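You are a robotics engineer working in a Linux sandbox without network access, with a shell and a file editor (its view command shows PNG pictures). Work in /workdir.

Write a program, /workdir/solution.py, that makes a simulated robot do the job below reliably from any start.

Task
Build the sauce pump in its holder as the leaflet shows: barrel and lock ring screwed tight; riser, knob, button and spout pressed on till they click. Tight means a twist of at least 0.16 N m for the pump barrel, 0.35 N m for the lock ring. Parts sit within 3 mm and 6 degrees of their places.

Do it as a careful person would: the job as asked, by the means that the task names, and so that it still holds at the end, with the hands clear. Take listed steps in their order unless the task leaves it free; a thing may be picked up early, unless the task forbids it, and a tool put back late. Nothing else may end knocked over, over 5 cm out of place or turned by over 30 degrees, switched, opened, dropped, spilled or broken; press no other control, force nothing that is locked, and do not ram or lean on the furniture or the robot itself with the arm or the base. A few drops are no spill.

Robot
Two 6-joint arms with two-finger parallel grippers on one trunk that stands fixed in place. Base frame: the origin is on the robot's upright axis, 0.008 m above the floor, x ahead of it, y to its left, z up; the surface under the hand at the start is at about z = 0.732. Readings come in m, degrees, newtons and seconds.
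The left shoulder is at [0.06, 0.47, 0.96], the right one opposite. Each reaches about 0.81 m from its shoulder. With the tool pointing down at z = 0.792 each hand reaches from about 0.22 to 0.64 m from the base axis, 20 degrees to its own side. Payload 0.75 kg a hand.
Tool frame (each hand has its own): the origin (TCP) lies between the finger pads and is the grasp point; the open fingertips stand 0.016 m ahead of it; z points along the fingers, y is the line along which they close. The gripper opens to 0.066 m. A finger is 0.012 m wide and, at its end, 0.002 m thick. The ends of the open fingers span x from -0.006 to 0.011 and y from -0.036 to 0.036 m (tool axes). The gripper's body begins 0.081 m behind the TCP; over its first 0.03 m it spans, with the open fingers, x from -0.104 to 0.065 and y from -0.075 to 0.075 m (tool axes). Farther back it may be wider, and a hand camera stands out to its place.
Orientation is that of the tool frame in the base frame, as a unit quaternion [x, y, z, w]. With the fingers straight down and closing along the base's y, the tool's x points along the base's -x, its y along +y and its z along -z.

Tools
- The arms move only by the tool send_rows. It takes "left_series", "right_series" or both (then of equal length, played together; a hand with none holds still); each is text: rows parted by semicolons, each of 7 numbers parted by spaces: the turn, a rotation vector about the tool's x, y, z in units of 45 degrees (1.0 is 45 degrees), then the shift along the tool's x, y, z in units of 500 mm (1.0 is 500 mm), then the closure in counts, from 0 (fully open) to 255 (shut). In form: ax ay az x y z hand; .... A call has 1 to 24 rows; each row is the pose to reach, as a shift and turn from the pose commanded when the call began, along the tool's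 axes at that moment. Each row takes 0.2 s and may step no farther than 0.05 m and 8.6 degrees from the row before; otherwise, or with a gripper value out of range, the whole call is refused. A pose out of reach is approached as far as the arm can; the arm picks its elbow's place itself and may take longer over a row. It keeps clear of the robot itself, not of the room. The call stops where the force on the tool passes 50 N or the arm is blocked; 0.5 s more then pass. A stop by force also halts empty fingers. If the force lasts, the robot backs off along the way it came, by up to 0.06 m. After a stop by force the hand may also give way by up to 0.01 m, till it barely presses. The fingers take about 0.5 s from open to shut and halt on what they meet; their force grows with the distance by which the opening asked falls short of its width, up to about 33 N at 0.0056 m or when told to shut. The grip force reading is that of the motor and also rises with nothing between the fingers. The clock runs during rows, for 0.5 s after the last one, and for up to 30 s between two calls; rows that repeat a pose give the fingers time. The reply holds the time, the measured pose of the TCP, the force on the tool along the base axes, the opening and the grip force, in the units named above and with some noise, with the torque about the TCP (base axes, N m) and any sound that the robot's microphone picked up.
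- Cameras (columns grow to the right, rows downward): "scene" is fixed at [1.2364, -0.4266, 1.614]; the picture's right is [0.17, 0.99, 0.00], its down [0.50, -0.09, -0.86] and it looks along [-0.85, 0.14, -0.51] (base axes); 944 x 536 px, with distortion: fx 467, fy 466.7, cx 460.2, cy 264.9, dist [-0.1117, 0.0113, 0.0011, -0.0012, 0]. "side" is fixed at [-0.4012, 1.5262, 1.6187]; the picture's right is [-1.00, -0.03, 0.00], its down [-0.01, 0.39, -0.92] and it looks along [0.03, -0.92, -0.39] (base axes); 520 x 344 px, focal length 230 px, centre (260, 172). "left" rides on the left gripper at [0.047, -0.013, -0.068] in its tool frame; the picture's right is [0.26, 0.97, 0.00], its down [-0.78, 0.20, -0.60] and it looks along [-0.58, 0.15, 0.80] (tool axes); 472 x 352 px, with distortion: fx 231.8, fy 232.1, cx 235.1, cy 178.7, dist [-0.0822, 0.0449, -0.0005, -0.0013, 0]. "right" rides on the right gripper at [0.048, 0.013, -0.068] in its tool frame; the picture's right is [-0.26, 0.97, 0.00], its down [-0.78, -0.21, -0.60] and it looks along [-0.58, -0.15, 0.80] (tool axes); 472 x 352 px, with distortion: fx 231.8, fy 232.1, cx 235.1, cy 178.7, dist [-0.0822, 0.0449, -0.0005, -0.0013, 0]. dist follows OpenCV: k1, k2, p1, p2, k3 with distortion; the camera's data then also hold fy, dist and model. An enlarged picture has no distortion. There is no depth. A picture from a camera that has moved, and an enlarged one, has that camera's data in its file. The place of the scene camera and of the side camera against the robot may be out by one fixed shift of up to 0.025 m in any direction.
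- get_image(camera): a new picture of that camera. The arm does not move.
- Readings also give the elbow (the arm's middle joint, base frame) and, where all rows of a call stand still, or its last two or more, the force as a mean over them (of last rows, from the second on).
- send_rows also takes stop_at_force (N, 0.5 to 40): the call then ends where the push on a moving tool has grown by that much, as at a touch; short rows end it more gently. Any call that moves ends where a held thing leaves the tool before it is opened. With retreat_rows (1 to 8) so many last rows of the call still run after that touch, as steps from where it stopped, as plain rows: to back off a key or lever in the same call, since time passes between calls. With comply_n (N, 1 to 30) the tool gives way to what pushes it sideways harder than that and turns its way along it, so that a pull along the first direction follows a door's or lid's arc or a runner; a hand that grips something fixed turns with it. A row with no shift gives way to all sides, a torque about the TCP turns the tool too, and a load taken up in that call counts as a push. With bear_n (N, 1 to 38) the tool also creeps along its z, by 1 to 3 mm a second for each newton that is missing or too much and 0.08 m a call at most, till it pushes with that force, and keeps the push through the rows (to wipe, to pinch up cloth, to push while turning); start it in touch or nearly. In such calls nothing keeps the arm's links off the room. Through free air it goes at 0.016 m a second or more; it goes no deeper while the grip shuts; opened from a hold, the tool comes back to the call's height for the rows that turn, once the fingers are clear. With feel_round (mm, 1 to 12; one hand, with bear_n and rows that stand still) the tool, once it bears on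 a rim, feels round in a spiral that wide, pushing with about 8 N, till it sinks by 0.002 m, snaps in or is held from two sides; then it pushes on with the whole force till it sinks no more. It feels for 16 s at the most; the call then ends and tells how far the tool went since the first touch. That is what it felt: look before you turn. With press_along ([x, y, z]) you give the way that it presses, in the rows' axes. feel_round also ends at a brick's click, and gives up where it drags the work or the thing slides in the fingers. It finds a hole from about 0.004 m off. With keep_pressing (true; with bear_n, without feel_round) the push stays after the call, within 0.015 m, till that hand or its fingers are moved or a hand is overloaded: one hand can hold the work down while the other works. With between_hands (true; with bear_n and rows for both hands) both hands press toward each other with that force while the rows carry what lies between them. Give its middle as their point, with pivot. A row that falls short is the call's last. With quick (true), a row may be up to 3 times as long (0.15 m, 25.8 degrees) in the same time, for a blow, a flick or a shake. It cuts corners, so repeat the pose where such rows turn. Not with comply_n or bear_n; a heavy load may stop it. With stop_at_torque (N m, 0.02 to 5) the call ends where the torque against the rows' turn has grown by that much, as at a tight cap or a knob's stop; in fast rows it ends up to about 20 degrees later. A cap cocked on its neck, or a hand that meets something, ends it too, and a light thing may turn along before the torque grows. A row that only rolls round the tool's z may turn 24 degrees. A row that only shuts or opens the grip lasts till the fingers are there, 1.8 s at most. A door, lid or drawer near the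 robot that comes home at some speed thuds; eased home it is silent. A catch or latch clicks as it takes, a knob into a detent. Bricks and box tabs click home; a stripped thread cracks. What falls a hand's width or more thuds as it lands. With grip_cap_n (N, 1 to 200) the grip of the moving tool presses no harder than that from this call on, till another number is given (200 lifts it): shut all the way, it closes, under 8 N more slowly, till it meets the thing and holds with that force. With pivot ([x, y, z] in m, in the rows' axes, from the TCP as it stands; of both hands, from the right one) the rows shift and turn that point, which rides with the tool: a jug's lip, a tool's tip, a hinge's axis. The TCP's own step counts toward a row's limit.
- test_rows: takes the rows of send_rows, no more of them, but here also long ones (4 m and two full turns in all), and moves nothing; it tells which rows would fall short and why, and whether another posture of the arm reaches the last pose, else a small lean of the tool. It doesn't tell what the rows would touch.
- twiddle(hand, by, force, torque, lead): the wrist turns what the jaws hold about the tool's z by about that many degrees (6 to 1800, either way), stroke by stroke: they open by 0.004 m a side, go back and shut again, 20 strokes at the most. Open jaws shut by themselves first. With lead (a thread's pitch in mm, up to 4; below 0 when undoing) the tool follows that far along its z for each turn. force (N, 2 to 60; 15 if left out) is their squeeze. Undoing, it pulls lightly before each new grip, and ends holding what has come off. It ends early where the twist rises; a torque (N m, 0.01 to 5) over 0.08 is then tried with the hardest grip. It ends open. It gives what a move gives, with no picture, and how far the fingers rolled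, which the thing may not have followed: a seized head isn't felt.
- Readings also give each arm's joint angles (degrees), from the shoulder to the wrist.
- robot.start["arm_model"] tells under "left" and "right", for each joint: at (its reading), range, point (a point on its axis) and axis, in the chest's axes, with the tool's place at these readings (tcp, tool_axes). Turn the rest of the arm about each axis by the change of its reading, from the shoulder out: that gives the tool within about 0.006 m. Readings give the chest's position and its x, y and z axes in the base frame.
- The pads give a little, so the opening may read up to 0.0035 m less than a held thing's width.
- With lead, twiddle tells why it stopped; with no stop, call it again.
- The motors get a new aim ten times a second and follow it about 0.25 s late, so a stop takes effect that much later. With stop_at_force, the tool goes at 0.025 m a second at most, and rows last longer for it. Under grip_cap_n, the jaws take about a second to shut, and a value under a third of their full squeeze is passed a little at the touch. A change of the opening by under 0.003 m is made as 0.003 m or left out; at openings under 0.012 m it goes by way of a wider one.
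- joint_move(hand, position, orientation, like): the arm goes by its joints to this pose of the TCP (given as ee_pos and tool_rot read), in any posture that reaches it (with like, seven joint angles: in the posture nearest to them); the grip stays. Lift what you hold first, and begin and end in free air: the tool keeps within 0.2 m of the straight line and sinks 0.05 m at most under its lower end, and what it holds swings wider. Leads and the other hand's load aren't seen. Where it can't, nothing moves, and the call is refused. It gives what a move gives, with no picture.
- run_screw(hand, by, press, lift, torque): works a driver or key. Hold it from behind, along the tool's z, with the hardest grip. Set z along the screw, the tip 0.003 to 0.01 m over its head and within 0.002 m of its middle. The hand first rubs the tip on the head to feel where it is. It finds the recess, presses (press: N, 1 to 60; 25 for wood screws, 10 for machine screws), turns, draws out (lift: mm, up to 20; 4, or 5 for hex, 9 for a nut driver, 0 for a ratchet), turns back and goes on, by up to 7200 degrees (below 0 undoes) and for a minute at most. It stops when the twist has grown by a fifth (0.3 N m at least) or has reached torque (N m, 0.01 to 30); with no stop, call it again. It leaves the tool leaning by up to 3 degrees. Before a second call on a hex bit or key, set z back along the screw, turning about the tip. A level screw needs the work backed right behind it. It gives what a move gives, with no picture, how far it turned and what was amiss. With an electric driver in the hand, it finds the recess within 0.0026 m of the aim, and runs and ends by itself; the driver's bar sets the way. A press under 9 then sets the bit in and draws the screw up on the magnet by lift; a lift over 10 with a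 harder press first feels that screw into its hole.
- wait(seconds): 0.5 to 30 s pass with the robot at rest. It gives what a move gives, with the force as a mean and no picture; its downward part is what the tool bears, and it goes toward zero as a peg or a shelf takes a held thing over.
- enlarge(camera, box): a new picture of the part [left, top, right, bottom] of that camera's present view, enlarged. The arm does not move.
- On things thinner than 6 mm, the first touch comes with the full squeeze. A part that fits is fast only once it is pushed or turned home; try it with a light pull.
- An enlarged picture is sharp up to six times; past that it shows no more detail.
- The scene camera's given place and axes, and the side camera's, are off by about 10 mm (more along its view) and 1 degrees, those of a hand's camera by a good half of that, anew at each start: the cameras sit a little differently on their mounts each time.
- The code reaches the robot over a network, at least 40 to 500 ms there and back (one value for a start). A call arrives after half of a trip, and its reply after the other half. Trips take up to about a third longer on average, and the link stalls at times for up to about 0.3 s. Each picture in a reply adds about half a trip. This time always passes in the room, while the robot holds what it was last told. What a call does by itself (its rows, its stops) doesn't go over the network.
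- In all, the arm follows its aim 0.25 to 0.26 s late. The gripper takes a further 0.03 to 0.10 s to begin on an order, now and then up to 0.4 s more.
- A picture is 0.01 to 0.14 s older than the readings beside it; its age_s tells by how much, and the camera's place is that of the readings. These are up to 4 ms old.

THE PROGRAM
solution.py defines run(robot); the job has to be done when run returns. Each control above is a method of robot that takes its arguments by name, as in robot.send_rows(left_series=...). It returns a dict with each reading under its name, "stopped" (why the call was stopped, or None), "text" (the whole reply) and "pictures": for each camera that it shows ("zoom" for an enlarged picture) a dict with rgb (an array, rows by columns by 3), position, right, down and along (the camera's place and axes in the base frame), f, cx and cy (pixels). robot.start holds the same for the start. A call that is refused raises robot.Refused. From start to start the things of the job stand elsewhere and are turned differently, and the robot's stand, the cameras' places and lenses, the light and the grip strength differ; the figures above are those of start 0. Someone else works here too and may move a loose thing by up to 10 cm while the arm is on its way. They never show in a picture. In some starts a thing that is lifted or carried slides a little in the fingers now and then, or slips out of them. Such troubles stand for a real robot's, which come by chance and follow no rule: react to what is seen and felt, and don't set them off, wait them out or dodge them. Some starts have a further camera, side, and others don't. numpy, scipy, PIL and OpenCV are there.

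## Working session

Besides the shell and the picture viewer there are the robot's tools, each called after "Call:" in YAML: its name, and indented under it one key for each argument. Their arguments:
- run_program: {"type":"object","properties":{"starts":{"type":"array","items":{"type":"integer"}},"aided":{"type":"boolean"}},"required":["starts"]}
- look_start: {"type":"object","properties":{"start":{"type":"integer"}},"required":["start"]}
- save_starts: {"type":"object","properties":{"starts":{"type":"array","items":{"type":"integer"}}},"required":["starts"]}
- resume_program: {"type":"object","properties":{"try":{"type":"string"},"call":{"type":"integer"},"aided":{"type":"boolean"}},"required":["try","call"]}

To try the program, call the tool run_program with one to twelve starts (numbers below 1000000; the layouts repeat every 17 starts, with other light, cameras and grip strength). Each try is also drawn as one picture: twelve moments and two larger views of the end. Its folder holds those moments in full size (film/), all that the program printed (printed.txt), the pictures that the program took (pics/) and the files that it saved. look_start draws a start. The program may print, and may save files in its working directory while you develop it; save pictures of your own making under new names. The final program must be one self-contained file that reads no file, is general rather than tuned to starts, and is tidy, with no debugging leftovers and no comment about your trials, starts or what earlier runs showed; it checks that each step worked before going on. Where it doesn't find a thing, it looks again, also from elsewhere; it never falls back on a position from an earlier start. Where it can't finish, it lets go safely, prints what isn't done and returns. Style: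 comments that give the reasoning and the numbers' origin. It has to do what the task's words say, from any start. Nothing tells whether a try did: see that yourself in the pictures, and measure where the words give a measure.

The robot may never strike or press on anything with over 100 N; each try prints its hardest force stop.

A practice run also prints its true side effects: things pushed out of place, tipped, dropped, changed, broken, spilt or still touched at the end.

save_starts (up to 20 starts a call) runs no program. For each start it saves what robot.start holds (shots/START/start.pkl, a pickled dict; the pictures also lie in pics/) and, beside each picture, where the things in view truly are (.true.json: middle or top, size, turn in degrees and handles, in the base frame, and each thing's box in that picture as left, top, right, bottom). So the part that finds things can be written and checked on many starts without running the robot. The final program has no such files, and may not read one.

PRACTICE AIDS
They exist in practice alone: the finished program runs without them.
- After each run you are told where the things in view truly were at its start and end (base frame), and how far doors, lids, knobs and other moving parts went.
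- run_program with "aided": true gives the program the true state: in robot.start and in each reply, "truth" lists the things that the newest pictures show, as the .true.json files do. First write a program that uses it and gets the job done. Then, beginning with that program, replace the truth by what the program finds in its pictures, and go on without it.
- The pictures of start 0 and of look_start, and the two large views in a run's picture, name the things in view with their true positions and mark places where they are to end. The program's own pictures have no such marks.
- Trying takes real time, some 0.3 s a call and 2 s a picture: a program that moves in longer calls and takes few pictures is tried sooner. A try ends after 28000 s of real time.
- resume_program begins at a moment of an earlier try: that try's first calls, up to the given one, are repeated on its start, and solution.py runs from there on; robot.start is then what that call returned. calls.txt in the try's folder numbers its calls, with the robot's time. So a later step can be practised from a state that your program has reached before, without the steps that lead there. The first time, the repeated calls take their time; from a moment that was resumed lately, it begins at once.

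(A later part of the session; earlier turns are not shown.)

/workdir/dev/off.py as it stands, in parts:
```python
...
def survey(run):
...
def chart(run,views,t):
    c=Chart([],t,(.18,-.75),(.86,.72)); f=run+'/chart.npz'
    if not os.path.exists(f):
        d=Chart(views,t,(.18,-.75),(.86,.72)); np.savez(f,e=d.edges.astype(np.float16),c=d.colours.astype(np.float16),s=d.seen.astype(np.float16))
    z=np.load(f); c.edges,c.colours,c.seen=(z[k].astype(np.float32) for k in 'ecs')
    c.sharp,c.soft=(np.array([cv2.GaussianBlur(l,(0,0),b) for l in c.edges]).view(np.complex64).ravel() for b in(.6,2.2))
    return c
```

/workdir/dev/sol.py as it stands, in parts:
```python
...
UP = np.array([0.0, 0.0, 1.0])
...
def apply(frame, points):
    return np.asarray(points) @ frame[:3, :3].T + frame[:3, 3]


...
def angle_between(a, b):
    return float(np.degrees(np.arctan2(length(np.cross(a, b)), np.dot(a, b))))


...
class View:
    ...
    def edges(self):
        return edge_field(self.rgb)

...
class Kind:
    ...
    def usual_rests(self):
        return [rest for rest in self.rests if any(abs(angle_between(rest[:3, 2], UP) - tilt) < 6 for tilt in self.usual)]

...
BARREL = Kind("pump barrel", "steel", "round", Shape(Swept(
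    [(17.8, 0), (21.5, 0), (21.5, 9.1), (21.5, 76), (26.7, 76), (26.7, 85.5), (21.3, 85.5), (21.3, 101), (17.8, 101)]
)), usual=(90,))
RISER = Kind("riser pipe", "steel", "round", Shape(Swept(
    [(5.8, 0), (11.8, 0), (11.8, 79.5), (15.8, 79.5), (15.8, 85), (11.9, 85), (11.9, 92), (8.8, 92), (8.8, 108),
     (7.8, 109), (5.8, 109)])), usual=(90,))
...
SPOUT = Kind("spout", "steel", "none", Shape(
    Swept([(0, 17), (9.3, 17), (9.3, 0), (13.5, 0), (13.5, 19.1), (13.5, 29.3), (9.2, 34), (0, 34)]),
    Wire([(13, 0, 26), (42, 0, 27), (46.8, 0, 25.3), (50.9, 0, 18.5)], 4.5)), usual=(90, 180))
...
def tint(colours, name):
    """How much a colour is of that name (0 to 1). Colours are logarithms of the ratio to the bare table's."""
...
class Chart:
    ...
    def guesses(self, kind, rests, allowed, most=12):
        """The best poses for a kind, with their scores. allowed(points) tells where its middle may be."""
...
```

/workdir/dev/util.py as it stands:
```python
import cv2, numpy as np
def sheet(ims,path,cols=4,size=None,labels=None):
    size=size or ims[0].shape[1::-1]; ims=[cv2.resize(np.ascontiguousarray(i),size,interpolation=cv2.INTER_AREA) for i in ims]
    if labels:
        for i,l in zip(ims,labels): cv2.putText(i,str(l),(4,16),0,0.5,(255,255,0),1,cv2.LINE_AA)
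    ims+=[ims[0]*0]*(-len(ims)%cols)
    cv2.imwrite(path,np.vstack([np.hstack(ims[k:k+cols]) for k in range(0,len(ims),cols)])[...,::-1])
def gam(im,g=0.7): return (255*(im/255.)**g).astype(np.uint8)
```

```bash
cd /workdir && cat src/d_calibrate.py src/e_shapes.py src/f_parts.py src/g_gripper.py
```

```text
# ---------------------------------------------------------------- calibration
# The readings are off mainly by a fixed error in each joint and in each camera's mount. The veins of the table
# top, seen from many postures, must fall on one plane: that gives these errors and the table's height.

# Joint postures (degrees, alike for both arms) that keep the hand 0.2 m above the table, show each spot within
# reach three times or more from above, and differ enough to tell the errors apart.
SURVEY = np.radians([
    (55, 12, 88, -17, 43, -159), (61, 29, 60, -29, 98, -89), (34, 49, 36, -20, 81, -140), (35, 45, 35, -12, 74, -159),
    (36, 46, 36, -32, 85, -164), (5, 21, 79, -15, 55, -159), (-6, 22, 69, -17, 67, -121), (10, 3, 96, -31, 96, -98),
    (-1, -22, 124, -33, 73, -114), (15, -31, 129, 2, 79, 1), (20, 22, 78, 10, 95, -10), (-28, -6, 114, 38, 63, 79),
    (1, 10, 94, -9, 41, 163), (-8, 20, 67, 6, 72, 135), (27, 19, 82, 33, 62, 81), (59, -4, 112, -10, 34, 163)])
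PARKED = np.radians([-10, -35, 120, 0, 90, 0])


def vein_features(view, table):
    """SIFT features of the table top as seen from straight above: their places, descriptors and rays."""
    cell, half = 0.0012, 0.30
    foot = view.eye + 0.12 * unit(view.place[:3, 2] * [1, 1, 0])
    x, y = np.meshgrid(np.arange(max(foot[0] - half, 0.2), min(foot[0] + half, 0.8), cell),
                       np.arange(foot[1] - half, foot[1] + half, cell), indexing="ij")
    grid = np.stack([x, y, np.full_like(x, table)], -1)
    pixels = view.project(grid).astype(np.float32)
    steep = (view.eye[2] - table) > 0.55 * np.linalg.norm(grid - view.eye, axis=-1)
    usable = cv2.remap(view.clear(), pixels, None, cv2.INTER_NEAREST) * steep
    grey = cv2.remap(view.rgb.sum(-1, dtype=np.float32), pixels, None, cv2.INTER_CUBIC,
                     borderMode=cv2.BORDER_REPLICATE)
    grey = np.log(grey.clip(30))
    grey = np.clip(128 + 400 * (grey - cv2.blur(grey, (41, 41))), 0, 255).astype(np.uint8)
    sift = cv2.SIFT_create(contrastThreshold=0.03)
    keys = sift.detect(grey, cv2.erode(usable.astype(np.uint8), np.ones((7, 7))))
    keys, descriptors = sift.compute(grey, sorted(keys, key=lambda key: -key.response)[:700])
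    if len(keys) < 20:
        return None
    # SIFT finds features on a doubled picture and reports them a quarter pixel too far.
    cells = np.array([key.pt[::-1] for key in keys]) - 0.25
    places = np.c_[grid[0, 0, :2] + cells * cell, np.full(len(keys), table)]
    return places, descriptors, view.rays(view.project(places))


def vein_matches(views, table):
    """For each feature seen twice: the numbers of the two views and the two rays."""
    features, matches = [vein_features(view, table) for view in views], []
    for i, a in enumerate(features):
        for j, b in enumerate(features[:i]):
            if a is None or b is None:
                continue
            # Errors of 6 degrees move a point by up to 4 cm in each view.
            cost = np.where(cdist(a[0], b[0]) < 0.08, 2 - 2 * unit(a[1]) @ unit(b[1]).T, 4)
            best, second = np.partition(cost, 1, axis=1)[:, :2].T
            rows = np.nonzero((best < 0.55 * second) & (second < 4))[0]
            if len(rows) < 10:
                continue
            columns = cost[rows].argmin(1)
            _, inliers = cv2.findHomography(a[0][rows, :2], b[0][columns, :2], cv2.RANSAC, 0.0015)
            if inliers is not None and inliers.sum() >= 10:
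                keep = inliers.ravel() > 0
                matches += [(i, j, p, q) for p, q in zip(a[2][rows[keep]], b[2][columns[keep]])]
    return [np.array(column) for column in zip(*matches)]


def calibrate(arms, views, table):
    """Fit joint offsets and camera mounts. Returns the table's height and the median miss of the matches."""
    first, second, rays_a, rays_b = vein_matches(views, table)
    # Spread of each unknown: joints 2 degrees, mount 6 mm and 0.6 degrees, table 15 mm.
    spread = np.r_[np.tile([0.035] * 6 + [0.006] * 3 + [0.01] * 3, len(arms)), 0.015]
    # All matches of a view share its encoder steps, so busy views must not outweigh the others.
    load = np.bincount(np.r_[first, second], minlength=len(views))
    weight = 1 / (0.0005 * np.sqrt(1 + (load[first] + load[second]) / 60))

    def misses(x):
        for arm, own in zip(arms, x[:-1].reshape(-1, 12)):
            arm.offset = own[:6]
            arm.mount = pose(rot(own[9:]) @ arm.given_mount[:3, :3], arm.given_mount[:3, 3] + own[6:9])
        for view in views:
            view.locate()
        places, height, spots = np.array([view.place for view in views]), table + x[-1], []
        for index, rays in ((first, rays_a), (second, rays_b)):
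            eyes, ways = places[index, :3, 3], np.einsum("nij,nj->ni", places[index, :3, :3], rays)
            spots.append(eyes[:, :2] + ways[:, :2] * ((height - eyes[:, 2]) / ways[:, 2])[:, None])
        return (spots[0] - spots[1]) * 0.3 / (places[:, 2, 3].mean() - height)

    x = np.zeros(len(spread))
    for tolerance in (0.03, 0.01, 0.004, 0.002, 0.001, 0.001, 0.001, 0.001):
        miss = misses(x)
        slopes = np.stack([misses(x + 1e-5 * step) - miss for step in np.eye(len(x))], -1) / 1e-5
        trust = (weight / np.sqrt(1 + (np.linalg.norm(miss, axis=1) / tolerance) ** 2))[:, None]
        a = np.vstack([(slopes * trust[..., None]).reshape(-1, len(x)), np.diag(1 / spread)])
        x = x - np.linalg.lstsq(a, np.r_[(miss * trust).ravel(), x / spread], rcond=None)[0]
    return table + x[-1], float(np.median(np.linalg.norm(misses(x), axis=1)))


# ---------------------------------------------------------------- shapes
# A shape tells how far a point lies from it (for collisions and hidden lines) and which lines a camera sees on it.
# Dimensions are given in millimetres.

def outline(*discs):
    """Points and outward normals round the convex hull of discs (x, y, radius)."""
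    discs = np.array(discs, float) * MM
    angles = np.radians(np.arange(0, 360, 0.25))
    normals = np.c_[np.cos(angles), np.sin(angles)]
    outermost = discs[np.argmax(normals @ discs[:, :2].T + discs[:, 2], axis=1)]
    return outermost[:, :2] + outermost[:, 2:] * normals, normals


def rectangle(long, wide):
    return [(x * long / 2, y * wide / 2, 0) for x in (-1, 1) for y in (-1, 1)]


class Swept:
    """A profile of (radius, height) corners swept round the z axis, or round a core given as a hull of discs.

    The profile runs outward, up and inward; one that begins and ends at radius 0 fills its core.
    """
    CELL = 0.2 * MM

    def __init__(self, profile, core=((0, 0, 0),), at=(0, 0, 0), rotation=np.eye(3)):
        self.corners = np.array(profile, float) * MM
        self.frame = pose(rotation, np.array(at) * MM)
        self.core, self.normals = outline(*core)
        self.round = len(core) == 1
        self.solid = self.corners[0, 0] == 0
        closed = self.corners.copy()
        if self.solid:
            closed = np.vstack([[-1, closed[0, 1]], closed, [-1, closed[-1, 1]]])
        self.low, self.high = self.corners.min(0) - 5 * MM, self.corners.max(0) + 5 * MM
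        grid = np.stack(np.meshgrid(*[np.arange(a, b + self.CELL, self.CELL) for a, b in zip(self.low, self.high)],
                                    indexing="ij"), -1)
        nearest, crossings = np.inf, 0
        for a, b in zip(closed, np.roll(closed, -1, axis=0)):
            offset = grid - a
            share = np.clip(offset @ unit(b - a) / max(length(b - a), 1e-9), 0, 1)
            nearest = np.minimum(nearest, np.linalg.norm(offset - share[..., None] * (b - a), axis=-1))
            left = offset[..., 1] * (b - a)[0] > offset[..., 0] * (b - a)[1]
            crossings += ((a[1] > grid[..., 1]) != (b[1] > grid[..., 1])) & (left == (b[1] > a[1]))
        self.field = np.where(crossings % 2, -nearest, nearest)
        self.points = apply(self.frame, np.vstack([self.ring(r, z, 2 * MM)[0] for r, z in self.corners]))

    def depth(self, points):
        local = (points - self.frame[:3, 3]) @ self.frame[:3, :3]
        if self.round:
            radius = np.hypot(local[..., 0], local[..., 1])
        else:
            normals = self.normals[::20]
            radius = (local[..., :2] @ normals.T - (self.core[::20] * normals).sum(1)).max(-1)
        r, z = np.clip(radius, self.low[0], self.high[0]), np.clip(local[..., 2], self.low[1], self.high[1])
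        near = self.field[((r - self.low[0]) / self.CELL + 0.5).astype(int),
                          ((z - self.low[1]) / self.CELL + 0.5).astype(int)]
        return near + np.hypot(np.maximum(radius - r, 0 if self.solid else r - radius), local[..., 2] - z)

    def ring(self, radius, height, step):
        """Evenly spaced points, with tangents, on the line that one corner of the profile draws."""
        path = self.core + max(radius, 0.01 * MM) * self.normals
        path = np.vstack([path, path[:1]])
        run = np.r_[0, np.cumsum(np.linalg.norm(np.diff(path, axis=0), axis=1))]
        count = int(run[-1] / step) + 1
        marks = (np.arange(count) + 0.5) * run[-1] / count
        turn = np.interp(marks, run, np.linspace(0, 2 * np.pi, len(run)))
        return (np.c_[np.interp(marks, run, path[:, 0]), np.interp(marks, run, path[:, 1]), np.full(count, height)],
                np.c_[-np.sin(turn), np.cos(turn), np.zeros(count)])

    def lines(self, eye, step):
        """Points and tangents of the corners' rings, and of the outlines where the faces turn away from the eye."""
        eye = (eye - self.frame[:3, 3]) @ self.frame[:3, :3]
        found = [self.ring(r, z, step) for r, z in self.corners if r > 0]
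        out = ((eye[:2] - self.core) * self.normals).sum(1)
        for a, b in zip(self.corners, np.roll(self.corners, -1, axis=0)):
            if abs(b[1] - a[1]) < 0.5 * step or a[0] == b[0] == 0:
                continue
            facing = (b[1] - a[1]) * (out - a[0]) - (b[0] - a[0]) * (eye[2] - a[1]) > 0
            count = int(length(b - a) / step) + 1
            for k in np.nonzero(facing != np.roll(facing, 1))[0]:
                start, end = (np.r_[self.core[k] + r * self.normals[k], z] for r, z in (a, b))
                found.append((start + np.outer((np.arange(count) + 0.5) / count, end - start),
                              np.tile(unit(end - start), (count, 1))))
        points, tangents = (np.vstack(column) for column in zip(*found))
        return apply(self.frame, points), tangents @ self.frame[:3, :3].T


class Wire:
    """All points within a radius of a path: a bent tube or, if the path is one point, a ball."""

    def __init__(self, path, radius):
        path, self.radius = np.array(path, float) * MM, radius * MM
        run = np.r_[0, np.cumsum(np.linalg.norm(np.diff(path, axis=0), axis=1))]
        marks = np.linspace(0, run[-1], int(run[-1] / (0.5 * MM)) + 1)
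        self.path = np.stack([np.interp(marks, run, column) for column in path.T], -1)
        self.tree = cKDTree(self.path)
        ways = unit(np.array([way for way in np.ndindex(3, 3, 3) if way != (1, 1, 1)]) - 1.0)
        self.points = (self.path[::8, None] + self.radius * ways).reshape(-1, 3)

    def depth(self, points):
        return self.tree.query(points)[0] - self.radius

    def lines(self, eye, step):
        if len(self.path) == 1:
            sight = unit(self.path - eye)
            first = unit(np.cross(sight, [0.6, 0.7, 0.1]))
            angles = np.arange(0, 2 * np.pi, step / self.radius)[:, None]
            middles, sides = self.path, np.cos(angles) * first + np.sin(angles) * np.cross(sight, first)
        else:
            every = slice(None, None, max(int(step / (0.5 * MM)), 1))
            middles, sight = np.tile(self.path[every], (2, 1)), np.tile(unit(self.path[every] - eye), (2, 1))
            ahead = np.gradient(self.path, axis=0)[every]
            sides = unit(np.cross(sight, np.vstack([ahead, -ahead])))
        sine = self.radius / np.linalg.norm(middles - eye, axis=1, keepdims=True)
        return middles + self.radius * (sides * np.sqrt(1 - sine ** 2) - sight * sine), np.cross(sight, sides)


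class Hull:
    """A convex solid, of which no lines are used."""

    def __init__(self, corners):
        self.points = np.array(corners, float) * MM
        self.faces = np.unique(ConvexHull(self.points).equations.round(6), axis=0)

    def depth(self, points):
        return (points @ self.faces[:, :3].T + self.faces[:, 3]).max(-1)


class Shape:
    """Solids, less cavities."""

    def __init__(self, *solids, cavities=()):
        self.solids, self.cavities = solids, cavities
        self.points = np.vstack([solid.points for solid in solids])
        self.middle = (self.points.min(0) + self.points.max(0)) / 2
        self.radius = np.linalg.norm(self.points - self.middle, axis=1).max()

    def depth(self, points):
        inner = np.min([solid.depth(points) for solid in self.solids], axis=0)
        return np.max([inner] + [-cavity.depth(points) for cavity in self.cavities], axis=0)

    def lines(self, eye, step):
        found = [piece.lines(eye, step) for piece in (*self.solids, *self.cavities)]
        points, tangents = (np.vstack(column) for column in zip(*found))
        keep = np.abs(self.depth(points)) < 0.25 * MM
        return points[keep], tangents[keep]

    def hides(self, points, eye):
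        """Whether the shape stands between these points and the eye, found by stepping along each sight line."""
        ways = unit(eye - points)
        nearest = ((self.middle - points) * ways).sum(1)
        half = self.radius ** 2 - ((points + nearest[:, None] * ways - self.middle) ** 2).sum(1)
        half = np.sqrt(np.maximum(half, 0))
        gone = np.maximum(nearest - half, 0.8 * MM)
        end = np.minimum(nearest + half, np.linalg.norm(eye - points, axis=1))
        hidden, going = np.zeros(len(points), bool), np.nonzero(gone < end)[0]
        for count in range(40):
            if not len(going):
                break
            depth = self.depth(points[going] + gone[going, None] * ways[going])
            hidden[going] = depth < -0.2 * MM
            gone[going] += np.maximum(depth, (0.6 + 0.05 * count) * MM)
            going = going[~hidden[going] & (gone[going] < end[going])]
        return hidden


# ---------------------------------------------------------------- the parts
# Measured in close-ups. Each part's frame is at its foot, z up as it sits in the pump. The pump's own frame is the
# holder's: on the table under the barrel, x toward the riser.

SPAN = 66  # from the barrel's axis to the riser's
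EGG = ((0, 0, 10), (SPAN, 0, 0))


def bore(radius, top, *floors, x=0):
    """A round cavity, open above; floors are (radius, height) from the deepest up."""
    steps = [corner for (r, z), (_, above) in zip(floors, floors[1:]) for corner in ((r, z), (r, above))]
    return Swept([(0, floors[0][1]), *steps, floors[-1], (radius, top), (radius, top + 2), (0, top + 2)], at=(x, 0, 0))


class Kind:
    """A kind of thing. symmetry is "none", "round", "reversible" (round, with like ends) or "ball"."""

    def __init__(self, name, colour, symmetry, shape, usual=(0,), count=1):
        self.name, self.colour, self.symmetry, self.shape = name, colour, symmetry, shape
        self.usual, self.count = usual, count

    def apart(self, a, b):
        """How far the thing moves between two poses, leaving out turns that do not show."""
        arm = self.shape.radius * (self.symmetry != "ball")
        marks = self.shape.middle + arm * np.array([[0, 0, 1], [0, 0, -1], [self.symmetry == "none", 0, 0]])
        return np.linalg.norm(apply(a, marks) - apply(b, marks), axis=1).max()

    def usual_rests(self):
        return [rest for rest in self.rests if any(abs(angle_between(rest[:3, 2], UP) - tilt) < 6 for tilt in self.usual)]

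    @cached_property
    def rests(self):
        """Its poses on a level top, middle over the origin: upright, and where else its centre of mass lies low."""
        chance, points = np.random.default_rng(0), self.shape.points
        cloud = chance.uniform(points.min(0), points.max(0), (20000, 3))
        centre = cloud[self.shape.depth(cloud) < 0].mean(0)
        if self.symmetry == "none":
            ups = unit(np.vstack([np.unique(-ConvexHull(points).equations[:, :3].round(2), axis=0),
                                  chance.normal(size=(1500, 3))]))
        else:
            last = {"round": 180, "reversible": 90, "ball": 0}[self.symmetry]
            ups = np.array([[np.sin(a), 0, np.cos(a)] for a in np.radians(range(last + 1))])
        heights = ups @ centre - (ups @ points.T).min(1)
        steady = np.where(ups @ ups.T > np.cos(np.radians(14)), heights, 1).argmin(1) == np.arange(len(ups))
        rests = []
        for up in [UP, *ups[steady & (heights < 2.5 * heights.min()) & (ups[:, 2] < 0.95)]]:
            rotation = Rotation.align_vectors(UP, up)[0].as_matrix()
            rests.append(pose(rotation, -np.r_[(rotation @ self.shape.middle)[:2], (points @ up).min()]))
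        return rests


HOLDER = Kind("holder", "black", "none", Shape(
    Swept([(0, 0), (0.01, 0), (0.01, 4), (0, 4)], rectangle(172, 116), at=(28, 0, 0)),
    Swept([(18.7, 4), (29.5, 4), (29.5, 18), (18.7, 18)], EGG),
    *[Swept([(0, 4), (4.2, 4), (4.2, 7), (0, 7)], at=(x, y, 0)) for x in (-49, 105) for y in (-49, 49)]))
BOARD = Kind("drying board", "blue", "none", Shape(
    Swept([(0, 0), (0.01, 0), (0.01, 6), (0, 6)], rectangle(210, 90)),
    *[Swept([(0, 6), (8, 6), (8, 22), (0, 22)], at=(x, 0, 0)) for x in (-75, -17)],
    *[Swept([(5.2, 6), (9, 6), (9, 10), (5.2, 10)], at=(75, y, 0)) for y in (-22, 22)]))
LEAFLET = Kind("leaflet", "white", "none", Shape(
    Swept([(0, -4), (0.01, -4), (0.01, 0), (0, 0)], rectangle(297, 420), at=(69, 0, 134), rotation=rot_y(-62))))
BLOCK = Kind("valve block", "white", "none", Shape(
    Swept([(0, 0), (17.9, 0), (17.9, 34), (0, 34)], EGG),
    cavities=[bore(22.8, 34, (8.7, 12), (22.8, 18.3)), bore(12.8, 34, (8.5, 4), (12.8, 17.3), x=SPAN)]))
BALL = Kind("valve ball", "steel", "ball", Shape(Wire([(0, 0, 8)], 8)), count=2)
BARREL = Kind("pump barrel", "steel", "round", Shape(Swept(
    [(17.8, 0), (21.5, 0), (21.5, 9.1), (21.5, 76), (26.7, 76), (26.7, 85.5), (21.3, 85.5), (21.3, 101), (17.8, 101)]
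)), usual=(90,))
RISER = Kind("riser pipe", "steel", "round", Shape(Swept(
    [(5.8, 0), (11.8, 0), (11.8, 79.5), (15.8, 79.5), (15.8, 85), (11.9, 85), (11.9, 92), (8.8, 92), (8.8, 108),
     (7.8, 109), (5.8, 109)])), usual=(90,))
SPRING = Kind("return spring", "steel", "reversible", Shape(Swept([(14.2, 0), (17, 0), (17, 43), (14.2, 43)])))
PISTON = Kind("piston", "white", "round", Shape(Swept(
    [(0, 0), (13, 0), (13, 2.5), (17.4, 2.5), (17.4, 7.5), (17.4, 10.4), (17.4, 16), (4.5, 16), (4.5, 95), (3.2, 95),
     (3.2, 105), (2.2, 106), (0, 106)])))
GUIDE = Kind("rod guide", "yellow", "round", Shape(Swept(
    [(5.1, 0), (17, 0), (17, 10.3), (20.9, 10.3), (20.9, 13.8), (11, 13.8), (11, 23.6), (10.6, 24), (5.9, 24),
     (5.1, 23.2)])))
LID = Kind("pump lid", "steel", "none", Shape(
    Swept([(0, 0), (74.8, 0), (74.8, 14), (71.9, 14), (71.9, 2), (0, 2)], at=(22, 0, 0)),
    cavities=[bore(22.8, 2, (22.8, -2)), bore(13, 2, (13, -2), x=SPAN)]))
LOCK_RING = Kind("lock ring", "black", "round", Shape(Swept(
    [(22, 0), (28.2, 0), (28.2, 18.8), (27.2, 19), (27.2, 22), (13, 22), (12.2, 21.2), (12.2, 18), (22, 18)])))
RING = Kind("portion ring", "green", "reversible", Shape(Swept(
    [(5, 0.8), (5.9, 0), (12, 0.3), (12, 8.7), (5.9, 9), (5, 8.2)])), count=2)
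KNOB = Kind("pump knob", "black", "round", Shape(Swept(
    [(0, 10), (3.5, 10), (3.5, 0), (10.8, 0), (10.8, 11.2), (21, 15), (21, 17.7), (21, 22.6), (20.5, 23), (14.2, 23),
     (13.4, 22.2), (13.4, 18), (0, 18)])))
BUTTON = Kind("colour button", "red", "round", Shape(Swept(
    [(0, 0), (12.3, 0), (12.9, 0.8), (12.9, 12.4), (10.4, 15), (0, 15)])))
SPOUT = Kind("spout", "steel", "none", Shape(
    Swept([(0, 17), (9.3, 17), (9.3, 0), (13.5, 0), (13.5, 19.1), (13.5, 29.3), (9.2, 34), (0, 34)]),
    Wire([(13, 0, 26), (42, 0, 27), (46.8, 0, 25.3), (50.9, 0, 18.5)], 4.5)), usual=(90, 180))
PARTS = (BLOCK, BALL, BARREL, RISER, SPRING, PISTON, GUIDE, LID, LOCK_RING, RING, KNOB, BUTTON, SPOUT)


# ---------------------------------------------------------------- the gripper
# Measured in pictures that one hand took of the other. Sections are (z, x from, x to, y from, y to) in tool axes.

def lofted(*sections):
    return Hull([(x, y, z) for z, *spans in sections for x in spans[:2] for y in spans[2:]])


FINGER_SECTIONS = ((16, -2.3, 8.3, 0, 2), (-35, -24, 21, 3.5, 22), (-50, -30, 29, 5, 25), (-75, -28, 20, 5, 25))
FINGERS = {side: Shape(lofted(*[(z, x0, x1, side * y0, side * y1) for z, x0, x1, y0, y1 in FINGER_SECTIONS]))
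           for side in (1, -1)}
HAND_BODY = Shape(lofted((-75, -42, 28, -75, 75), (-110, -42, 28, -75, 75)),
                  lofted((-70, 28, 66, -25, 25), (-96, 28, 66, -25, 25)),
                  lofted((-93, -108, -100, -23, 23), (-115, -120, -42, -23, 23), (-141, -85, -42, -23, 23)),
                  lofted((-110, -45, 30, -35, 35), (-230, -40, 40, -35, 35)))


def fingers_at(tool, gap):
    return [(shape, tool @ pose(position=[0, side * gap / 2, 0])) for side, shape in FINGERS.items()]
```

```bash
cd /workdir && cat src/h_fit.py src/i_find.py tmp/d3.py dev/off.py dev/rec.py dev/exp_survey.py dev/exp_a.py dev/build.py
```

```text
# ---------------------------------------------------------------- fitting shapes to pictures

def edge_field(rgb, blur=0.7):
    """Per pixel the colour gradient as a vector of doubled angle, so that both senses of an edge count alike."""
    # The root evens out the contrast on black and on white parts.
    shades = cv2.GaussianBlur(np.sqrt(rgb.astype(np.float32) + 4), (0, 0), blur)
    gx, gy = (cv2.Sobel(shades, cv2.CV_32F, dx, 1 - dx, scale=1 / 8) for dx in (1, 0))
    field = np.dstack([(gx * gx - gy * gy).sum(-1), (2 * gx * gy).sum(-1)])
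    return field / np.sqrt(np.hypot(field[..., :1], field[..., 1:]) + 1e-9)


def sample(image, pixels):
    """Values of an image at an array of rows by columns by 2 pixels."""
    return cv2.remap(image, pixels.astype(np.float32), None, cv2.INTER_LINEAR)


class Sighting:
    """The lines of a shape that one view should show, and how their pixels move when the shape moves."""

    def __init__(self, view, shape, place, moves, hiders):
        self.view = view
        eye = apply(inverse(place), view.eye)
        self.pixel = length(eye - shape.middle) / view.focal[0]
        points, tangents = shape.lines(eye, max(shape.radius / 25, 2.5 * self.pixel))
        keep = np.nonzero(view.contains(view.project(apply(place, points)), 4))[0]
        for other, its_place in [(shape, place), *view.hiders, *hiders]:
            back = inverse(its_place)
            keep = keep[~other.hides(apply(back @ place, points[keep]), apply(back, view.eye))]
        self.points, self.tangents = points[keep], tangents[keep]
        self.follow(place, moves)

    def follow(self, place, moves):
        view, points = self.view, apply(place, self.points)
        self.pixels = view.project(points)
        ahead = unit(view.project(points + 0.1 * MM * self.tangents @ place[:3, :3].T) - self.pixels)
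        self.across = np.c_[-ahead[:, 1], ahead[:, 0]]
        self.doubled = np.c_[self.across[:, 0] ** 2 - self.across[:, 1] ** 2, 2 * self.across.prod(1)]
        self.slopes = np.stack([view.project(apply(move, points)) - self.pixels for move in moves], -1) * 100

    def support(self, changes, blur):
        """For each change of pose, how well the lines then lie on edges, give or take blur (metres)."""
        field = self.view.edges
        strength = np.hypot(field[..., :1], field[..., 1:])
        field = cv2.GaussianBlur(field / (strength + 0.3), (0, 0), max(blur / self.pixel, 0.5))
        every = slice(None, None, len(self.points) // 150 + 1)
        pixels = self.pixels[every] + np.einsum("pak,ck->cpa", self.slopes[every], changes)
        return (sample(field, pixels) * self.doubled[every]).sum(-1).mean(-1)

    def edges_near(self, reach):
        """Edges met across each line within reach (pixels): their offsets and how sure each is (0 to 1)."""
        offsets = np.arange(-reach - 3, reach + 3.1, 0.75)
        field = sample(self.view.edges, self.pixels[:, None] + offsets[:, None] * self.across[:, None])
        along = (field * self.doubled[:, None]).sum(-1)
        strength = np.maximum(along - 1.2 * np.sqrt(np.maximum((field ** 2).sum(-1) - along ** 2, 0)), 0)
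        before, here, after = strength[:, :-2], strength[:, 1:-1], strength[:, 2:]
        # Sharpening leaves weak echoes beside each strong edge.
        strongest = cv2.dilate(here, np.ones((1, 9)))
        sure = (here > before) * (here >= after) * here ** 2 / (here ** 2 + 0.15 * strongest ** 2 + 0.012)
        shift = 0.375 * (after - before) / np.maximum(2 * here - before - after, 1e-6)
        return offsets[1:-1] + np.clip(shift, -0.4, 0.4), sure


def fit(shape, place, views, spread, frame=None, hiders=(), search=True):
    """The pose near place that best lays the shape's lines on the views' edges, and the share of lines met.

    spread says how far off place may be along (mm) and about (degrees) the axes of frame.
    """
    frame = pose(position=apply(place, shape.middle)) if frame is None else frame
    spread = np.r_[np.array(spread[:3]) * MM, np.radians(spread[3:])]

    def moved(change):
        return frame @ pose(rot(change[3:] * spread[3:]), change[:3] * spread[:3]) @ inverse(frame)

    def look(change):
        seen = [Sighting(view, shape, moved(change) @ place, moves, hiders) for view in views]
        return [sighting for sighting in seen if len(sighting.points) >= 8]

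    moves, change = [moved(0.01 * step) for step in np.eye(6)], np.zeros(6)
    sightings = look(change)
    if not sightings:
        return place, 0.0
    width = max(spread[:3].max(), spread[3:].max() * shape.radius)
    if search:
        # Random poses, drawn ever closer round the best ones so far.
        chance, best = np.random.default_rng(0), np.zeros((1, 6))
        for scale in (1, 0.4, 0.16):
            changes = best[chance.integers(len(best), size=1200)] + scale * chance.normal(size=(1200, 6))
            support = sum(sighting.support(changes, 0.2 * scale * width) for sighting in sightings)
            best = changes[np.argsort(-support * np.exp(-0.01 * (changes ** 2).sum(1)))[:8]]
        change, width = best[0], 0.25 * width
        sightings = look(change) or sightings
    for tolerance in (width, width / 2, width / 4, 0, 0, 0, 0):
        information, pull, met = np.eye(6), -change, []
        for sighting in sightings:
            sighting.follow(moved(change) @ place, moves)
            # The shapes are measured to about 0.2 mm.
            sigma = max(max(tolerance, 0.25 * MM) / sighting.pixel, 0.9)
            offsets, sure = sighting.edges_near(3 * sigma)
            chances = sure * np.exp(-0.5 * (offsets / sigma) ** 2)
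            total = chances.sum(1)
            slopes = np.einsum("pak,pa->pk", sighting.slopes, sighting.across)
            # Neighbouring points err alike, so a view counts as 40 measurements at the most.
            weight = min(1, 40 / len(total)) / sigma ** 2 / (total + 0.15)
            information += slopes.T @ (slopes * (weight * total)[:, None])
            pull = pull + slopes.T @ (weight * (chances * offsets).sum(1))
            met.append(chances.max(1))
        change = change + 1.2 * np.linalg.solve(information, pull)
    return moved(change) @ place, float(np.concatenate(met).mean())


# ---------------------------------------------------------------- finding things

def ramp(values, start, end):
    return np.clip((values - start) / (end - start), 0, 1)


def tint(colours, name):
    """How much a colour is of that name (0 to 1). Colours are logarithms of the ratio to the bare table's."""
    light, red, blue = colours.mean(-1), colours[..., 0] - colours[..., 1], colours[..., 2] - colours[..., 1]
    plain = ramp(np.abs(red + blue), 0.3, 0.15) * ramp(blue - red, 0.75, 0.55)
    return {"green": lambda: ramp(red + blue, -0.1, -0.35) * ramp(red, -0.05, -0.2),
            "yellow": lambda: ramp(blue, -0.05, -0.25) * ramp(np.abs(red), 0.3, 0.15),
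            "red": lambda: ramp(red, 0.25, 0.5),
            "blue": lambda: ramp(blue - red, 0.4, 0.6),
            "black": lambda: ramp(light, -0.15, -0.45) * plain,
            "white": lambda: ramp(light, -0.1, 0.25) * ramp(blue - red, 0, 0.12) * plain,
            "steel": lambda: ramp(light, -0.65, -0.4) * (0.6 + 0.4 * ramp(blue - red, 0, 0.12)) * plain}[name]()


def seen_from_above(shape, rest, ceiling):
    """Points and directions of the level lines, and points of the faces, that show from above."""
    back, chance = inverse(rest), np.random.default_rng(0)
    eye = apply(back, UP)
    points, tangents = shape.lines(eye, shape.radius / 40)
    shown = ~shape.hides(points, eye)
    points, tangents = apply(rest, points[shown]), tangents[shown] @ rest[:3, :3].T
    keep = chance.permutation(np.nonzero((points[:, 2] < ceiling) & (np.abs(tangents[:, 2]) < 0.9))[0])[:150]
    corners = apply(rest, shape.points)
    columns = np.repeat(chance.uniform(corners.min(0), corners.max(0), (400, 1, 3)), 58, axis=1)
    columns[..., 2] = np.linspace(ceiling, 1 * MM, 58)
    inside = shape.depth(apply(back, columns)) < 0
    faces = columns[np.arange(len(columns)), inside.argmax(1)][inside.any(1)]
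    # The holder is known by its black wall, not by its plate.
    faces = faces[faces[:, 2] > 10 * MM] if shape is HOLDER.shape else faces
    return points[keep], np.arctan2(tangents[keep, 1], tangents[keep, 0]), faces[:40]


class Chart:
    """The table seen from above, merged from many views.

    Each view is laid on a stack of level planes. A thing's level edges fall together only on the plane at their own
    height, where they add up, while shadows, glints and edges at other heights blur away.
    """
    CELL, LAYER, LAYERS = 1.5 * MM, 4 * MM, 15

    def __init__(self, views, table, low, high):
        self.table, self.low = table, np.array(low)
        size = 8 * np.ceil((np.array(high) - low) / self.CELL / 8).astype(int)
        self.edges = np.zeros((self.LAYERS, *size, 2), np.float32)
        self.colours = np.zeros((self.LAYERS, *size, 3), np.float32)
        self.seen = np.zeros((self.LAYERS, *size), np.float32)
        coarse = self.low + (np.stack(np.indices(size // 8), -1) * 8 + 3.5) * self.CELL
        for view in views:
            self.add(view, coarse)
        self.edges /= self.seen[..., None] + 0.3
        self.colours /= self.seen[..., None] + 1e-6
        self.sharp, self.soft = (np.array([cv2.GaussianBlur(layer, (0, 0), blur) for layer in self.edges])
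                                 .view(np.complex64).ravel() for blur in (0.6, 2.2))

    def add(self, view, coarse):
        clear = view.clear().astype(np.float32)
        picture = np.dstack([view.rgb.astype(np.float32), clear])
        for layer in range(self.LAYERS):
            grid = np.dstack([coarse, np.full(coarse.shape[:2], self.table + layer * self.LAYER)])
            pixels, away = view.project(grid), np.linalg.norm(grid - view.eye, axis=-1)
            # Steep, near views show a thing most as it looks from above.
            weight = np.clip(((view.eye[2] - grid[..., 2]) / away - 0.6) / 0.3, 0, 1) * np.minimum(0.3 / away, 1) ** 2
            rows, columns = np.nonzero(weight * view.contains(pixels, -10))
            if not len(rows):
                continue
            part = np.s_[rows.min():rows.max() + 1, columns.min():columns.max() + 1]
            cells = layer, *[slice(8 * span.start, 8 * span.stop) for span in part]
            pixels, weight = (cv2.resize(a[part].astype(np.float32), None, fx=8, fy=8) for a in (pixels, weight))
            flat = sample(picture, pixels)
            weight *= cv2.erode(flat[..., 3], np.ones((5, 5)), borderValue=0)
            if layer == 0:
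                bare = np.median(flat[::4, ::4, :3][weight[::4, ::4] > 0], axis=0) if weight[::4, ::4].any() else None
            if bare is None:
                return
            field = edge_field(flat[..., :3])
            self.edges[cells] += field * (weight / (np.hypot(field[..., 0], field[..., 1]) + 0.35))[..., None]
            self.colours[cells] += np.log((flat[..., :3] + 8) / (bare + 8)) * weight[..., None]
            self.seen[cells] += weight

    def cells(self, points):
        """Steps through the flattened stack that make up these offsets."""
        rows, columns = self.seen.shape[1:]
        steps = np.round(points / [self.CELL, self.CELL, self.LAYER]).astype(int)
        return (steps[..., 2] * rows + steps[..., 0]) * columns + steps[..., 1]

    def match(self, edges, tints, pattern, spots, yaw, count=None):
        """How well a pattern, turned by yaw, fits at each of these spots (offsets from the chart's corner)."""
        points, angles, faces = pattern
        cells = self.cells(spots)[:, None]
        found = edges.take(cells + self.cells(points[:count] @ rot_z(yaw).T), mode="clip")
        lines = -(found @ np.exp(-2j * (angles[:count] + np.radians(yaw))).astype(np.complex64)).real / found.shape[1]
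        return lines * tints.take(cells + self.cells(faces[:count and count // 3] @ rot_z(yaw).T), mode="clip").mean(1)

    def guesses(self, kind, rests, allowed, most=12):
        """The best poses for a kind, with their scores. allowed(points) tells where its middle may be."""
        tints = tint(self.colours, kind.colour).ravel()
        grid = np.argwhere(self.seen[2, ::4, ::4] > 0.1) * 4 * self.CELL
        grid = np.c_[grid, np.zeros(len(grid))]
        corner = np.r_[self.low, self.table]
        grid = grid[allowed(corner + grid)]
        near = (np.argwhere(np.ones((7, 7, 3))) - [3, 3, 0]) * [self.CELL, self.CELL, self.LAYER]
        found = []
        for rest in rests if len(grid) else ():
            pattern = seen_from_above(kind.shape, rest, (self.LAYERS - 1) * self.LAYER)
            turns = kind.symmetry == "none" or abs(rest[2, 2]) < 0.99
            step = min(12, np.degrees(9 * MM / kind.shape.radius))
            yaws = np.arange(0, 360, step) if turns else [0]
            scores = np.array([self.match(self.soft, tints, pattern, grid, yaw, 48) for yaw in yaws])
            for _ in range(3 * most):
                i, j = np.unravel_index(scores.argmax(), scores.shape)
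                if scores[i, j] <= 0:
                    break
                scores[np.ix_(np.abs(wrap(np.array(yaws) - yaws[i])) < 1.5 * step,
                              np.abs(grid - grid[j]).max(1) < 7 * MM)] = 0
                fine = yaws[i] + step * np.array([-0.5, -0.25, 0, 0.25, 0.5] if turns else [0])
                close = np.array([self.match(self.sharp, tints, pattern, grid[j] + near, yaw) for yaw in fine])
                # Most things lie on the table itself rather than on the board or on the holder's plate.
                close *= 1 - 15 * near[:, 2]
                a, b = np.unravel_index(close.argmax(), close.shape)
                found.append((close[a, b], pose(rot_z(fine[a]), corner + grid[j] + near[b]) @ rest))
        best = []
        for score, place in sorted(found, key=lambda entry: -entry[0]):
            if all(kind.apart(place, other) > 6 * MM for _, other in best):
                best.append((score, place))
        return best[:most]
import sys; sys.path.insert(0,'/workdir/dev')
from off import *
for s in map(int,sys.argv[1:]):
    run=glob.glob(f'/workdir/runs/01[13]_start{s}')[0]; arms,views,t,truth=survey(run); c=chart(run,views,t); t0=time.time(); known=[]; out=f'{s}:'
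    def allowed(p):
        ok=np.ones(len(p),bool)
        for k,P in known:
            if k is LEAFLET: q=apply(inverse(P),p); ok&=~((q[:,0]>0)&(np.abs(q[:,1])<.22))
            elif k not in(HOLDER,BOARD,RING): ok&=np.min([k.shape.depth(apply(inverse(P),p+UP*z)) for z in(.001,.01,.02)],0)>.004
        return ok
    for k in(HOLDER,BOARD,LEAFLET,LID,BLOCK,GUIDE,BUTTON,RING,LOCK_RING,KNOB,PISTON,BARREL,RISER,SPOUT,SPRING,BALL):
        g=c.guesses(k,k.usual_rests(),allowed); T=[np.array(x['centre']) for x in truth if k.name in x['name']]
        err=[min([length((apply(P,k.shape.middle)-x)[:2]) for x in T]or[0]) for _,P in g]; lim=.05 if k is LEAFLET else .018
        right=[i for i,e in enumerate(err) if e<lim] if T else [0]; wrong=[i for i in range(len(g)) if i not in right]
        out+=f" {k.name.split()[-1][:4]} {'/'.join(f'{g[i][0]*100:.0f}' for i in right[:k.count])}|{g[wrong[0]][0]*100 if wrong else 0:.0f}"+('!' if right[:k.count]!=list(range(k.count)) else '')
        known+=[(k,g[i][1]) for i in right[:k.count]]
    print(out,f'{time.time()-t0:.0f}s',flush=True)
"""offline: arms and views of a logged survey"""
import sys,pickle,os,glob,json,time; sys.path.insert(0,'/workdir/dev')
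from sol import *
from util import *
import rec
def raw(run):
    L=rec.load(run)
    class R: start=L[0][2]
    arms={n:Arm(R,n) for n in('left','right')}; views=[]
    for n,kw,r in L[1:]:
        if n=='send_rows':
            for a in arms.values(): a.read(r)
        if n=='get_image' and len(views)<32:
            a=arms[kw['camera']]; v=View(r['pictures'][a.name],a); v.before=a.motors.copy(); v.age=r['pictures'][a.name].get('age_s'); v.truth=r.get('truth',[]); views.append(v)
    return list(arms.values()),views,L
def survey(run):
    arms,views,L=raw(run); c=run+'/cal.pkl'
    if not os.path.exists(c):
        t,m=calibrate(arms,views,0.738); pickle.dump((t,[(a.offset,a.mount) for a in arms]),open(c,'wb'))
    t,cal=pickle.load(open(c,'rb'))
    for a,(o,m) in zip(arms,cal): a.offset,a.mount=o,m
    for v in views: v.locate()
    truth={}
    for v in views:
        for x in v.truth: 
            if not any(n==x['name'] and length(np.array(c)-x['centre'])<.012 for n,c in truth): truth[(x['name'],tuple(x['centre']))]=x
    return arms,views,t,list(truth.values())
def chart(run,views,t):
    c=Chart([],t,(.18,-.75),(.86,.72)); f=run+'/chart.npz'
    if not os.path.exists(f):
        d=Chart(views,t,(.18,-.75),(.86,.72)); np.savez(f,e=d.edges.astype(np.float16),c=d.colours.astype(np.float16),s=d.seen.astype(np.float16))
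    z=np.load(f); c.edges,c.colours,c.seen=(z[k].astype(np.float32) for k in 'ecs')
    c.sharp,c.soft=(np.array([cv2.GaussianBlur(l,(0,0),b) for l in c.edges]).view(np.complex64).ravel() for b in(.6,2.2))
    return c
"""Development only: a robot wrapper that logs every call and reply."""
import pickle, numpy as np, cv2
class Rec:
    def __init__(s, robot):
        s._r=robot; s.start=robot.start; s.Refused=robot.Refused
        s._f=open('log.pkl','wb'); s._put('start',{},robot.start)
    def _put(s,name,kw,r):
        r=dict(r)
        if r.get('pictures'):
            r['pictures']={c:{**p,'rgb':cv2.imencode('.png',p['rgb'])[1]} for c,p in r['pictures'].items()}
        pickle.dump((name,kw,r),s._f); s._f.flush()
    def note(s,tag,**kw):
        pickle.dump(('note',dict(tag=tag,**kw),{}),s._f); s._f.flush()
    def __getattr__(s,name):
        def f(**kw):
            r=getattr(s._r,name)(**kw); s._put(name,kw,r); return r
        return f
def load(run):
    import glob
    p=run if '/' in str(run) else glob.glob(f'/workdir/runs/{int(run):03d}_*')[0]
    out=[]
    with open(p+'/log.pkl','rb') as f:
        while True:
            try: n,kw,r=pickle.load(f)
            except Exception: break
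            for c,pic in (r.get('pictures') or {}).items(): pic['rgb']=cv2.imdecode(pic['rgb'],cv2.IMREAD_COLOR)
            out.append((n,kw,r))
    return out

def _names(G):
    out={}
    def add(k,v):
        if isinstance(v,type) and v.__module__==G['Arm'].__module__ or type(v).__name__ in('Shape','Kind'): out.setdefault(k,v)
    for k,v in G.items():
        add(k,v)
        if isinstance(v,dict) and k.isupper():
            for kk,vv in v.items(): add(f'{k}/{kk}',vv)
    return out
def save_state(obj,path,G):
    ids={id(v):k for k,v in _names(G).items()}
    class P(pickle.Pickler):
        def persistent_id(s,o): return 'robot' if isinstance(o,Rec) else ids.get(id(o))
    with open(path,'wb') as f: P(f).dump(obj)
def load_state(path,G,robot=None):
    names={**_names(G),'robot':robot}
    class U(pickle.Unpickler):
        def persistent_load(s,k): return names[k]
    return U(open(path,'rb')).load()
import pickle,time
def run(robot):
    robot=Rec(robot)
    arms=[Arm(robot,'left'),Arm(robot,'right')]
    for a in arms: a.follow(a.arc(a.q,PARKED))
    views=[]
    for a in arms:
        for q in SURVEY:
            st=a.follow(a.arc(a.q,q)); views.append(a.picture())
            if st or np.abs(a.q-q).max()>.03: print('off',st,np.degrees(a.q-q).round(1))
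        a.follow(a.arc(a.q,PARKED))
    t=time.time(); table,miss=calibrate(arms,views,0.738); print(round(table,4),round(miss*1e3,2),round(time.time()-t,1))
    for a in arms: a.robot=None
    pickle.dump(dict(arms=arms,views=views,table=table),open('survey.pkl','wb')) if False else None
import pickle,time,rec
def run(robot):
    robot=Rec(robot); np.set_printoptions(linewidth=200,suppress=True,precision=2)
    run='/workdir/runs/011_start21'
    robot.start['pictures']=rec.load(run)[0][2]['pictures']
    arms=[Arm(robot,'left'),Arm(robot,'right')]; table,cal=pickle.load(open(run+'/cal.pkl','rb'))
    for a,(o,m) in zip(arms,cal): a.offset,a.mount=o,m; a.aim=a.motors-np.mean(a.friction(a.motors),0)
    a=arms[0]; X=np.array([0.55,0.30,table])
    a.swing(tool_pose(X+[0,0,.2],-20,20)); a.swing(tool_pose(X+[0,0,.1],-20,20))
    p=a.tool[:3,3]
    for k in range(4): a.read(robot.wait(seconds=0.5)); print('drift',(a.tool[:3,3]-p)*1e3)
    q0=a.q.copy(); shots=[]
    for j in range(6):
        for s in(1,-1,1,-1):
            d=np.eye(6)[j]*np.radians(2)*s; a.follow([q0+d,q0+d,q0+d/2,q0]); a.read(robot.wait(seconds=0.5))
            v=View(robot.enlarge(camera='left',box=[176,20,294,108])['pictures']['zoom'],a); shots.append((j,s,v.rgb,v.place,v.focal,v.centre,v.motors,a.motors))
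    pickle.dump(shots,open('shots.pkl','wb'))
    for j in range(5):
        out=[]
        for s in(1,-1):
            d=np.eye(6)[j]*s; a.follow([q0-d*.03,q0-d*.03,q0-d*.015,q0]); m=a.motors[j]; o=[]
            for k in range(10): a.send([a.aim+d*np.radians(.05)]); o.append(np.degrees(a.motors[j]-m)*s)
            print('steps',j,s,np.array(o))
    a.set_gap(0); a.move(tool_pose(X+[0,0,.04],-20,20)); a.move(tool_pose(X+[0,0,.022],-20,20),step=.005)
    T=a.forward(a.aim)
    for k in list(range(2,42,2))+[30,20,10,0,-10]:
        a.send([a.solve(shifted(T,[0,0,-k*MM]))[0]]*3); print('press',k,(a.tool[:3,3]-X)*1e3,a.force,a.reply['left_moment'],np.degrees(a.aim-a.motors),a.reply['stopped'])
    print(a.reply['text'])
    a.move(shifted(a.tool,[0,0,.1]))
"""python3 dev/build.py [main file]: concatenates src/*.py (and an experiment's main) into solution.py and dev/sol.py"""
import sys,glob
src=''.join(open(f).read() for f in sorted(glob.glob('/workdir/src/*.py')))
open('/workdir/dev/sol.py','w').write(src)
if len(sys.argv)>1:
    src+="\n\nimport sys\nsys.path.insert(0,'/workdir/dev')\nfrom rec import Rec\n"+open(sys.argv[1]).read()
open('/workdir/solution.py','w').write(src)
```

```bash
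cd /workdir && sed -i 's/lines = -(found @ np.exp(-2j \*/lines = (found @ np.exp(2j */' src/i_find.py && python3 dev/build.py dev/exp_survey.py && export OMP_NUM_THREADS=1 && (python3 tmp/d3.py 17 18 19 20 21 > tmp/o1 & python3 tmp/d3.py 22 23 24 25 > tmp/o2; wait; cat tmp/o1 tmp/o2)
```

```text
17: hold 32|23 boar 44|20 leaf 51|34 lid 61|0 bloc 47|20 guid 49|6 butt 53|2 ring 49/47|1 ring 38|23 knob 45|21 pist 60|26 barr |25! pipe |30! spou |33! spri 28|19 ball 29/22|32! 8s
18: hold 42|34 boar 42|21 leaf 43|25 lid 56|0 bloc 47|23 guid 54|5 butt 47|0 ring 53/45|1 ring 57|24 knob 55|26 pist 58|22 barr |24! pipe |23! spou |34! spri 31|20 ball 19|26! 8s
19: hold 50|39 boar 50|21 leaf 56|39 lid 60|0 bloc 52|26 guid 54|8 butt 58|1 ring 52/46|1 ring 57|21 knob 42|28 pist 57|27 barr |28! pipe |26! spou |35! spri 43|25 ball 23/21|26! 9s
20: hold 32|25 boar 46|24 leaf 49|28 lid 44|0 bloc 38|14 guid 13|11 butt 54|4 ring 51/51|2 ring 43|23 knob 40|25 pist 55|25 barr |25! pipe |24! spou |34! spri 27|24 ball 32/25|30! 8s
21: hold 43|35 boar 42|19 leaf 43|23 lid 56|0 bloc 44|20 guid 54|4 butt 53|2 ring 46/46|15 ring 54|23 knob 46|28 pist 55|24 barr |23! pipe |25! spou |32! spri 22|19 ball 22/22|22! 7s
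22: hold 51|37 boar 42|23 leaf 48|30 lid 55|0 bloc 48|22 guid 52|4 butt 49|0 ring 52/51|9 ring 60|28 knob 53|27 pist 51|27 barr |29! pipe |27! spou |34! spri 30|31! ball 25/22|39! 8s
23: hold 50|38 boar 42|18 leaf 40|21 lid 55|0 bloc 33|14 guid 54|3 butt 48|0 ring 50/47|6 ring 60|32 knob 43|29 pist 33|27 barr |27! pipe |25! spou |32! spri 22|23! ball 22/21|25! 8s
24: hold 48|35 boar 51|25 leaf 58|37 lid 55|0 bloc 50|22 guid 59|7 butt 59|2 ring 58/53|30 ring 54|25 knob 51|25 pist 59|23 barr 20|26! pipe |22! spou |33! spri 29|23 ball 24/22|27! 9s
25: hold 49|35 boar 50|23 leaf 66|28 lid 61|0 bloc 54|23 guid 51|4 butt 57|1 ring 51/26|1 ring 54|25 knob 48|28 pist 64|25 barr |25! pipe |26! spou 38|39! spri 33|20 ball 29|28! 8s
```

```bash
cd /workdir && cat > tmp/d4.py <<'EOF'
import sys; sys.path.insert(0,'/workdir/dev')
from off import *
np.set_printoptions(precision=3,suppress=True,linewidth=200)
for k in (BARREL,RISER,SPOUT):
    print(k.name,[ (round(angle_between(r[:3,2],UP)),round(apply(r,k.shape.middle)[2]*1e3,1)) for r in k.rests],len(k.usual_rests()))
s=int(sys.argv[1])
run=glob.glob(f'/workdir/runs/01[13]_start{s}')[0]; arms,views,t,truth=survey(run); c=chart(run,views,t)
for x in truth:
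    if any(n in x['name'] for n in('barrel','riser','spout')): print({k:v for k,v in x.items() if k!='box'})
for k in (BARREL,RISER,SPOUT):
    for sc,P in c.guesses(k,k.usual_rests(),lambda p:np.ones(len(p),bool))[:6]: print(k.name,round(sc,2),apply(P,k.shape.middle),P[:3,2])
L=5
e=np.hypot(c.edges[L,...,0],c.edges[L,...,1])
im=np.clip(np.exp(c.colours[L])*120,0,255).astype(np.uint8)
im2=np.clip(e*400,0,255).astype(np.uint8)
im3=(tint(c.colours[L],'steel')*255).astype(np.uint8)
cv2.imwrite('tmp/a.png',np.vstack([im[...,::-1],np.dstack([im2]*3),np.dstack([im3]*3)]))
EOF
python3 tmp/d4.py 19
```

```text
pump barrel [(0, np.float64(50.5)), (86, np.float64(24.9)), (180, np.float64(50.5))] 1
riser pipe [(0, np.float64(54.5)), (87, np.float64(14.6))] 1
spout [(0, np.float64(17.0)), (90, np.float64(9.8)), (90, np.float64(9.8)), (180, np.float64(17.0))] 3
{'name': 'pump barrel', 'centre': [0.332, 0.09, 0.767], 'size': [0.054, 0.054, 0.101], 'yaw': 69.0, 'tilt': 86, 'foot_top_z': [0.736, 0.797]}
{'name': 'riser pipe', 'centre': [0.348, -0.291, 0.756], 'size': [0.032, 0.032, 0.109], 'yaw': -10.0, 'tilt': 87, 'foot_top_z': [0.738, 0.775]}
{'name': 'spout', 'centre': [0.507, -0.387, 0.751], 'size': [0.069, 0.027, 0.034], 'yaw': -2.0, 'tilt': 90, 'foot_top_z': [0.732, 0.771]}
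pump barrel 0.28 [ 0.459 -0.659  0.769] [-0.013 -0.997  0.07 ]
pump barrel 0.27 [ 0.399 -0.657  0.769] [-0.013 -0.997  0.07 ]
pump barrel 0.27 [ 0.462 -0.659  0.769] [ 0.15  -0.986  0.07 ]
pump barrel 0.26 [ 0.42  -0.64   0.769] [-0.002  0.998  0.07 ]
pump barrel 0.26 [ 0.492 -0.643  0.769] [0.997 0.015 0.07 ]
pump barrel 0.25 [ 0.364 -0.643  0.769] [-0.998  0.     0.07 ]
riser pipe 0.26 [ 0.523 -0.645  0.758] [-0.049  0.997  0.052]
riser pipe 0.26 [ 0.525 -0.525  0.758] [-0.008  0.999  0.052]
riser pipe 0.24 [0.452 0.075 0.758] [ 0.123 -0.991  0.052]
riser pipe 0.23 [ 0.34  -0.643  0.758] [0.032 0.998 0.052]
riser pipe 0.23 [ 0.337 -0.551  0.758] [ 0.123 -0.991  0.052]
riser pipe 0.23 [ 0.467 -0.645  0.758] [-0.049  0.997  0.052]
spout 0.36 [0.36  0.477 0.761] [ 0. -0. -1.]
spout 0.35 [0.339 0.478 0.761] [-0. -0. -1.]
spout 0.35 [ 0.413 -0.501  0.753] [ 0.028  1.    -0.   ]
spout 0.35 [ 0.508 -0.503  0.753] [-0.132  0.991 -0.   ]
spout 0.34 [0.346 0.097 0.757] [ 0.943 -0.332 -0.   ]
spout 0.34 [ 0.529 -0.654  0.753] [ 0.991 -0.132 -0.   ]
```

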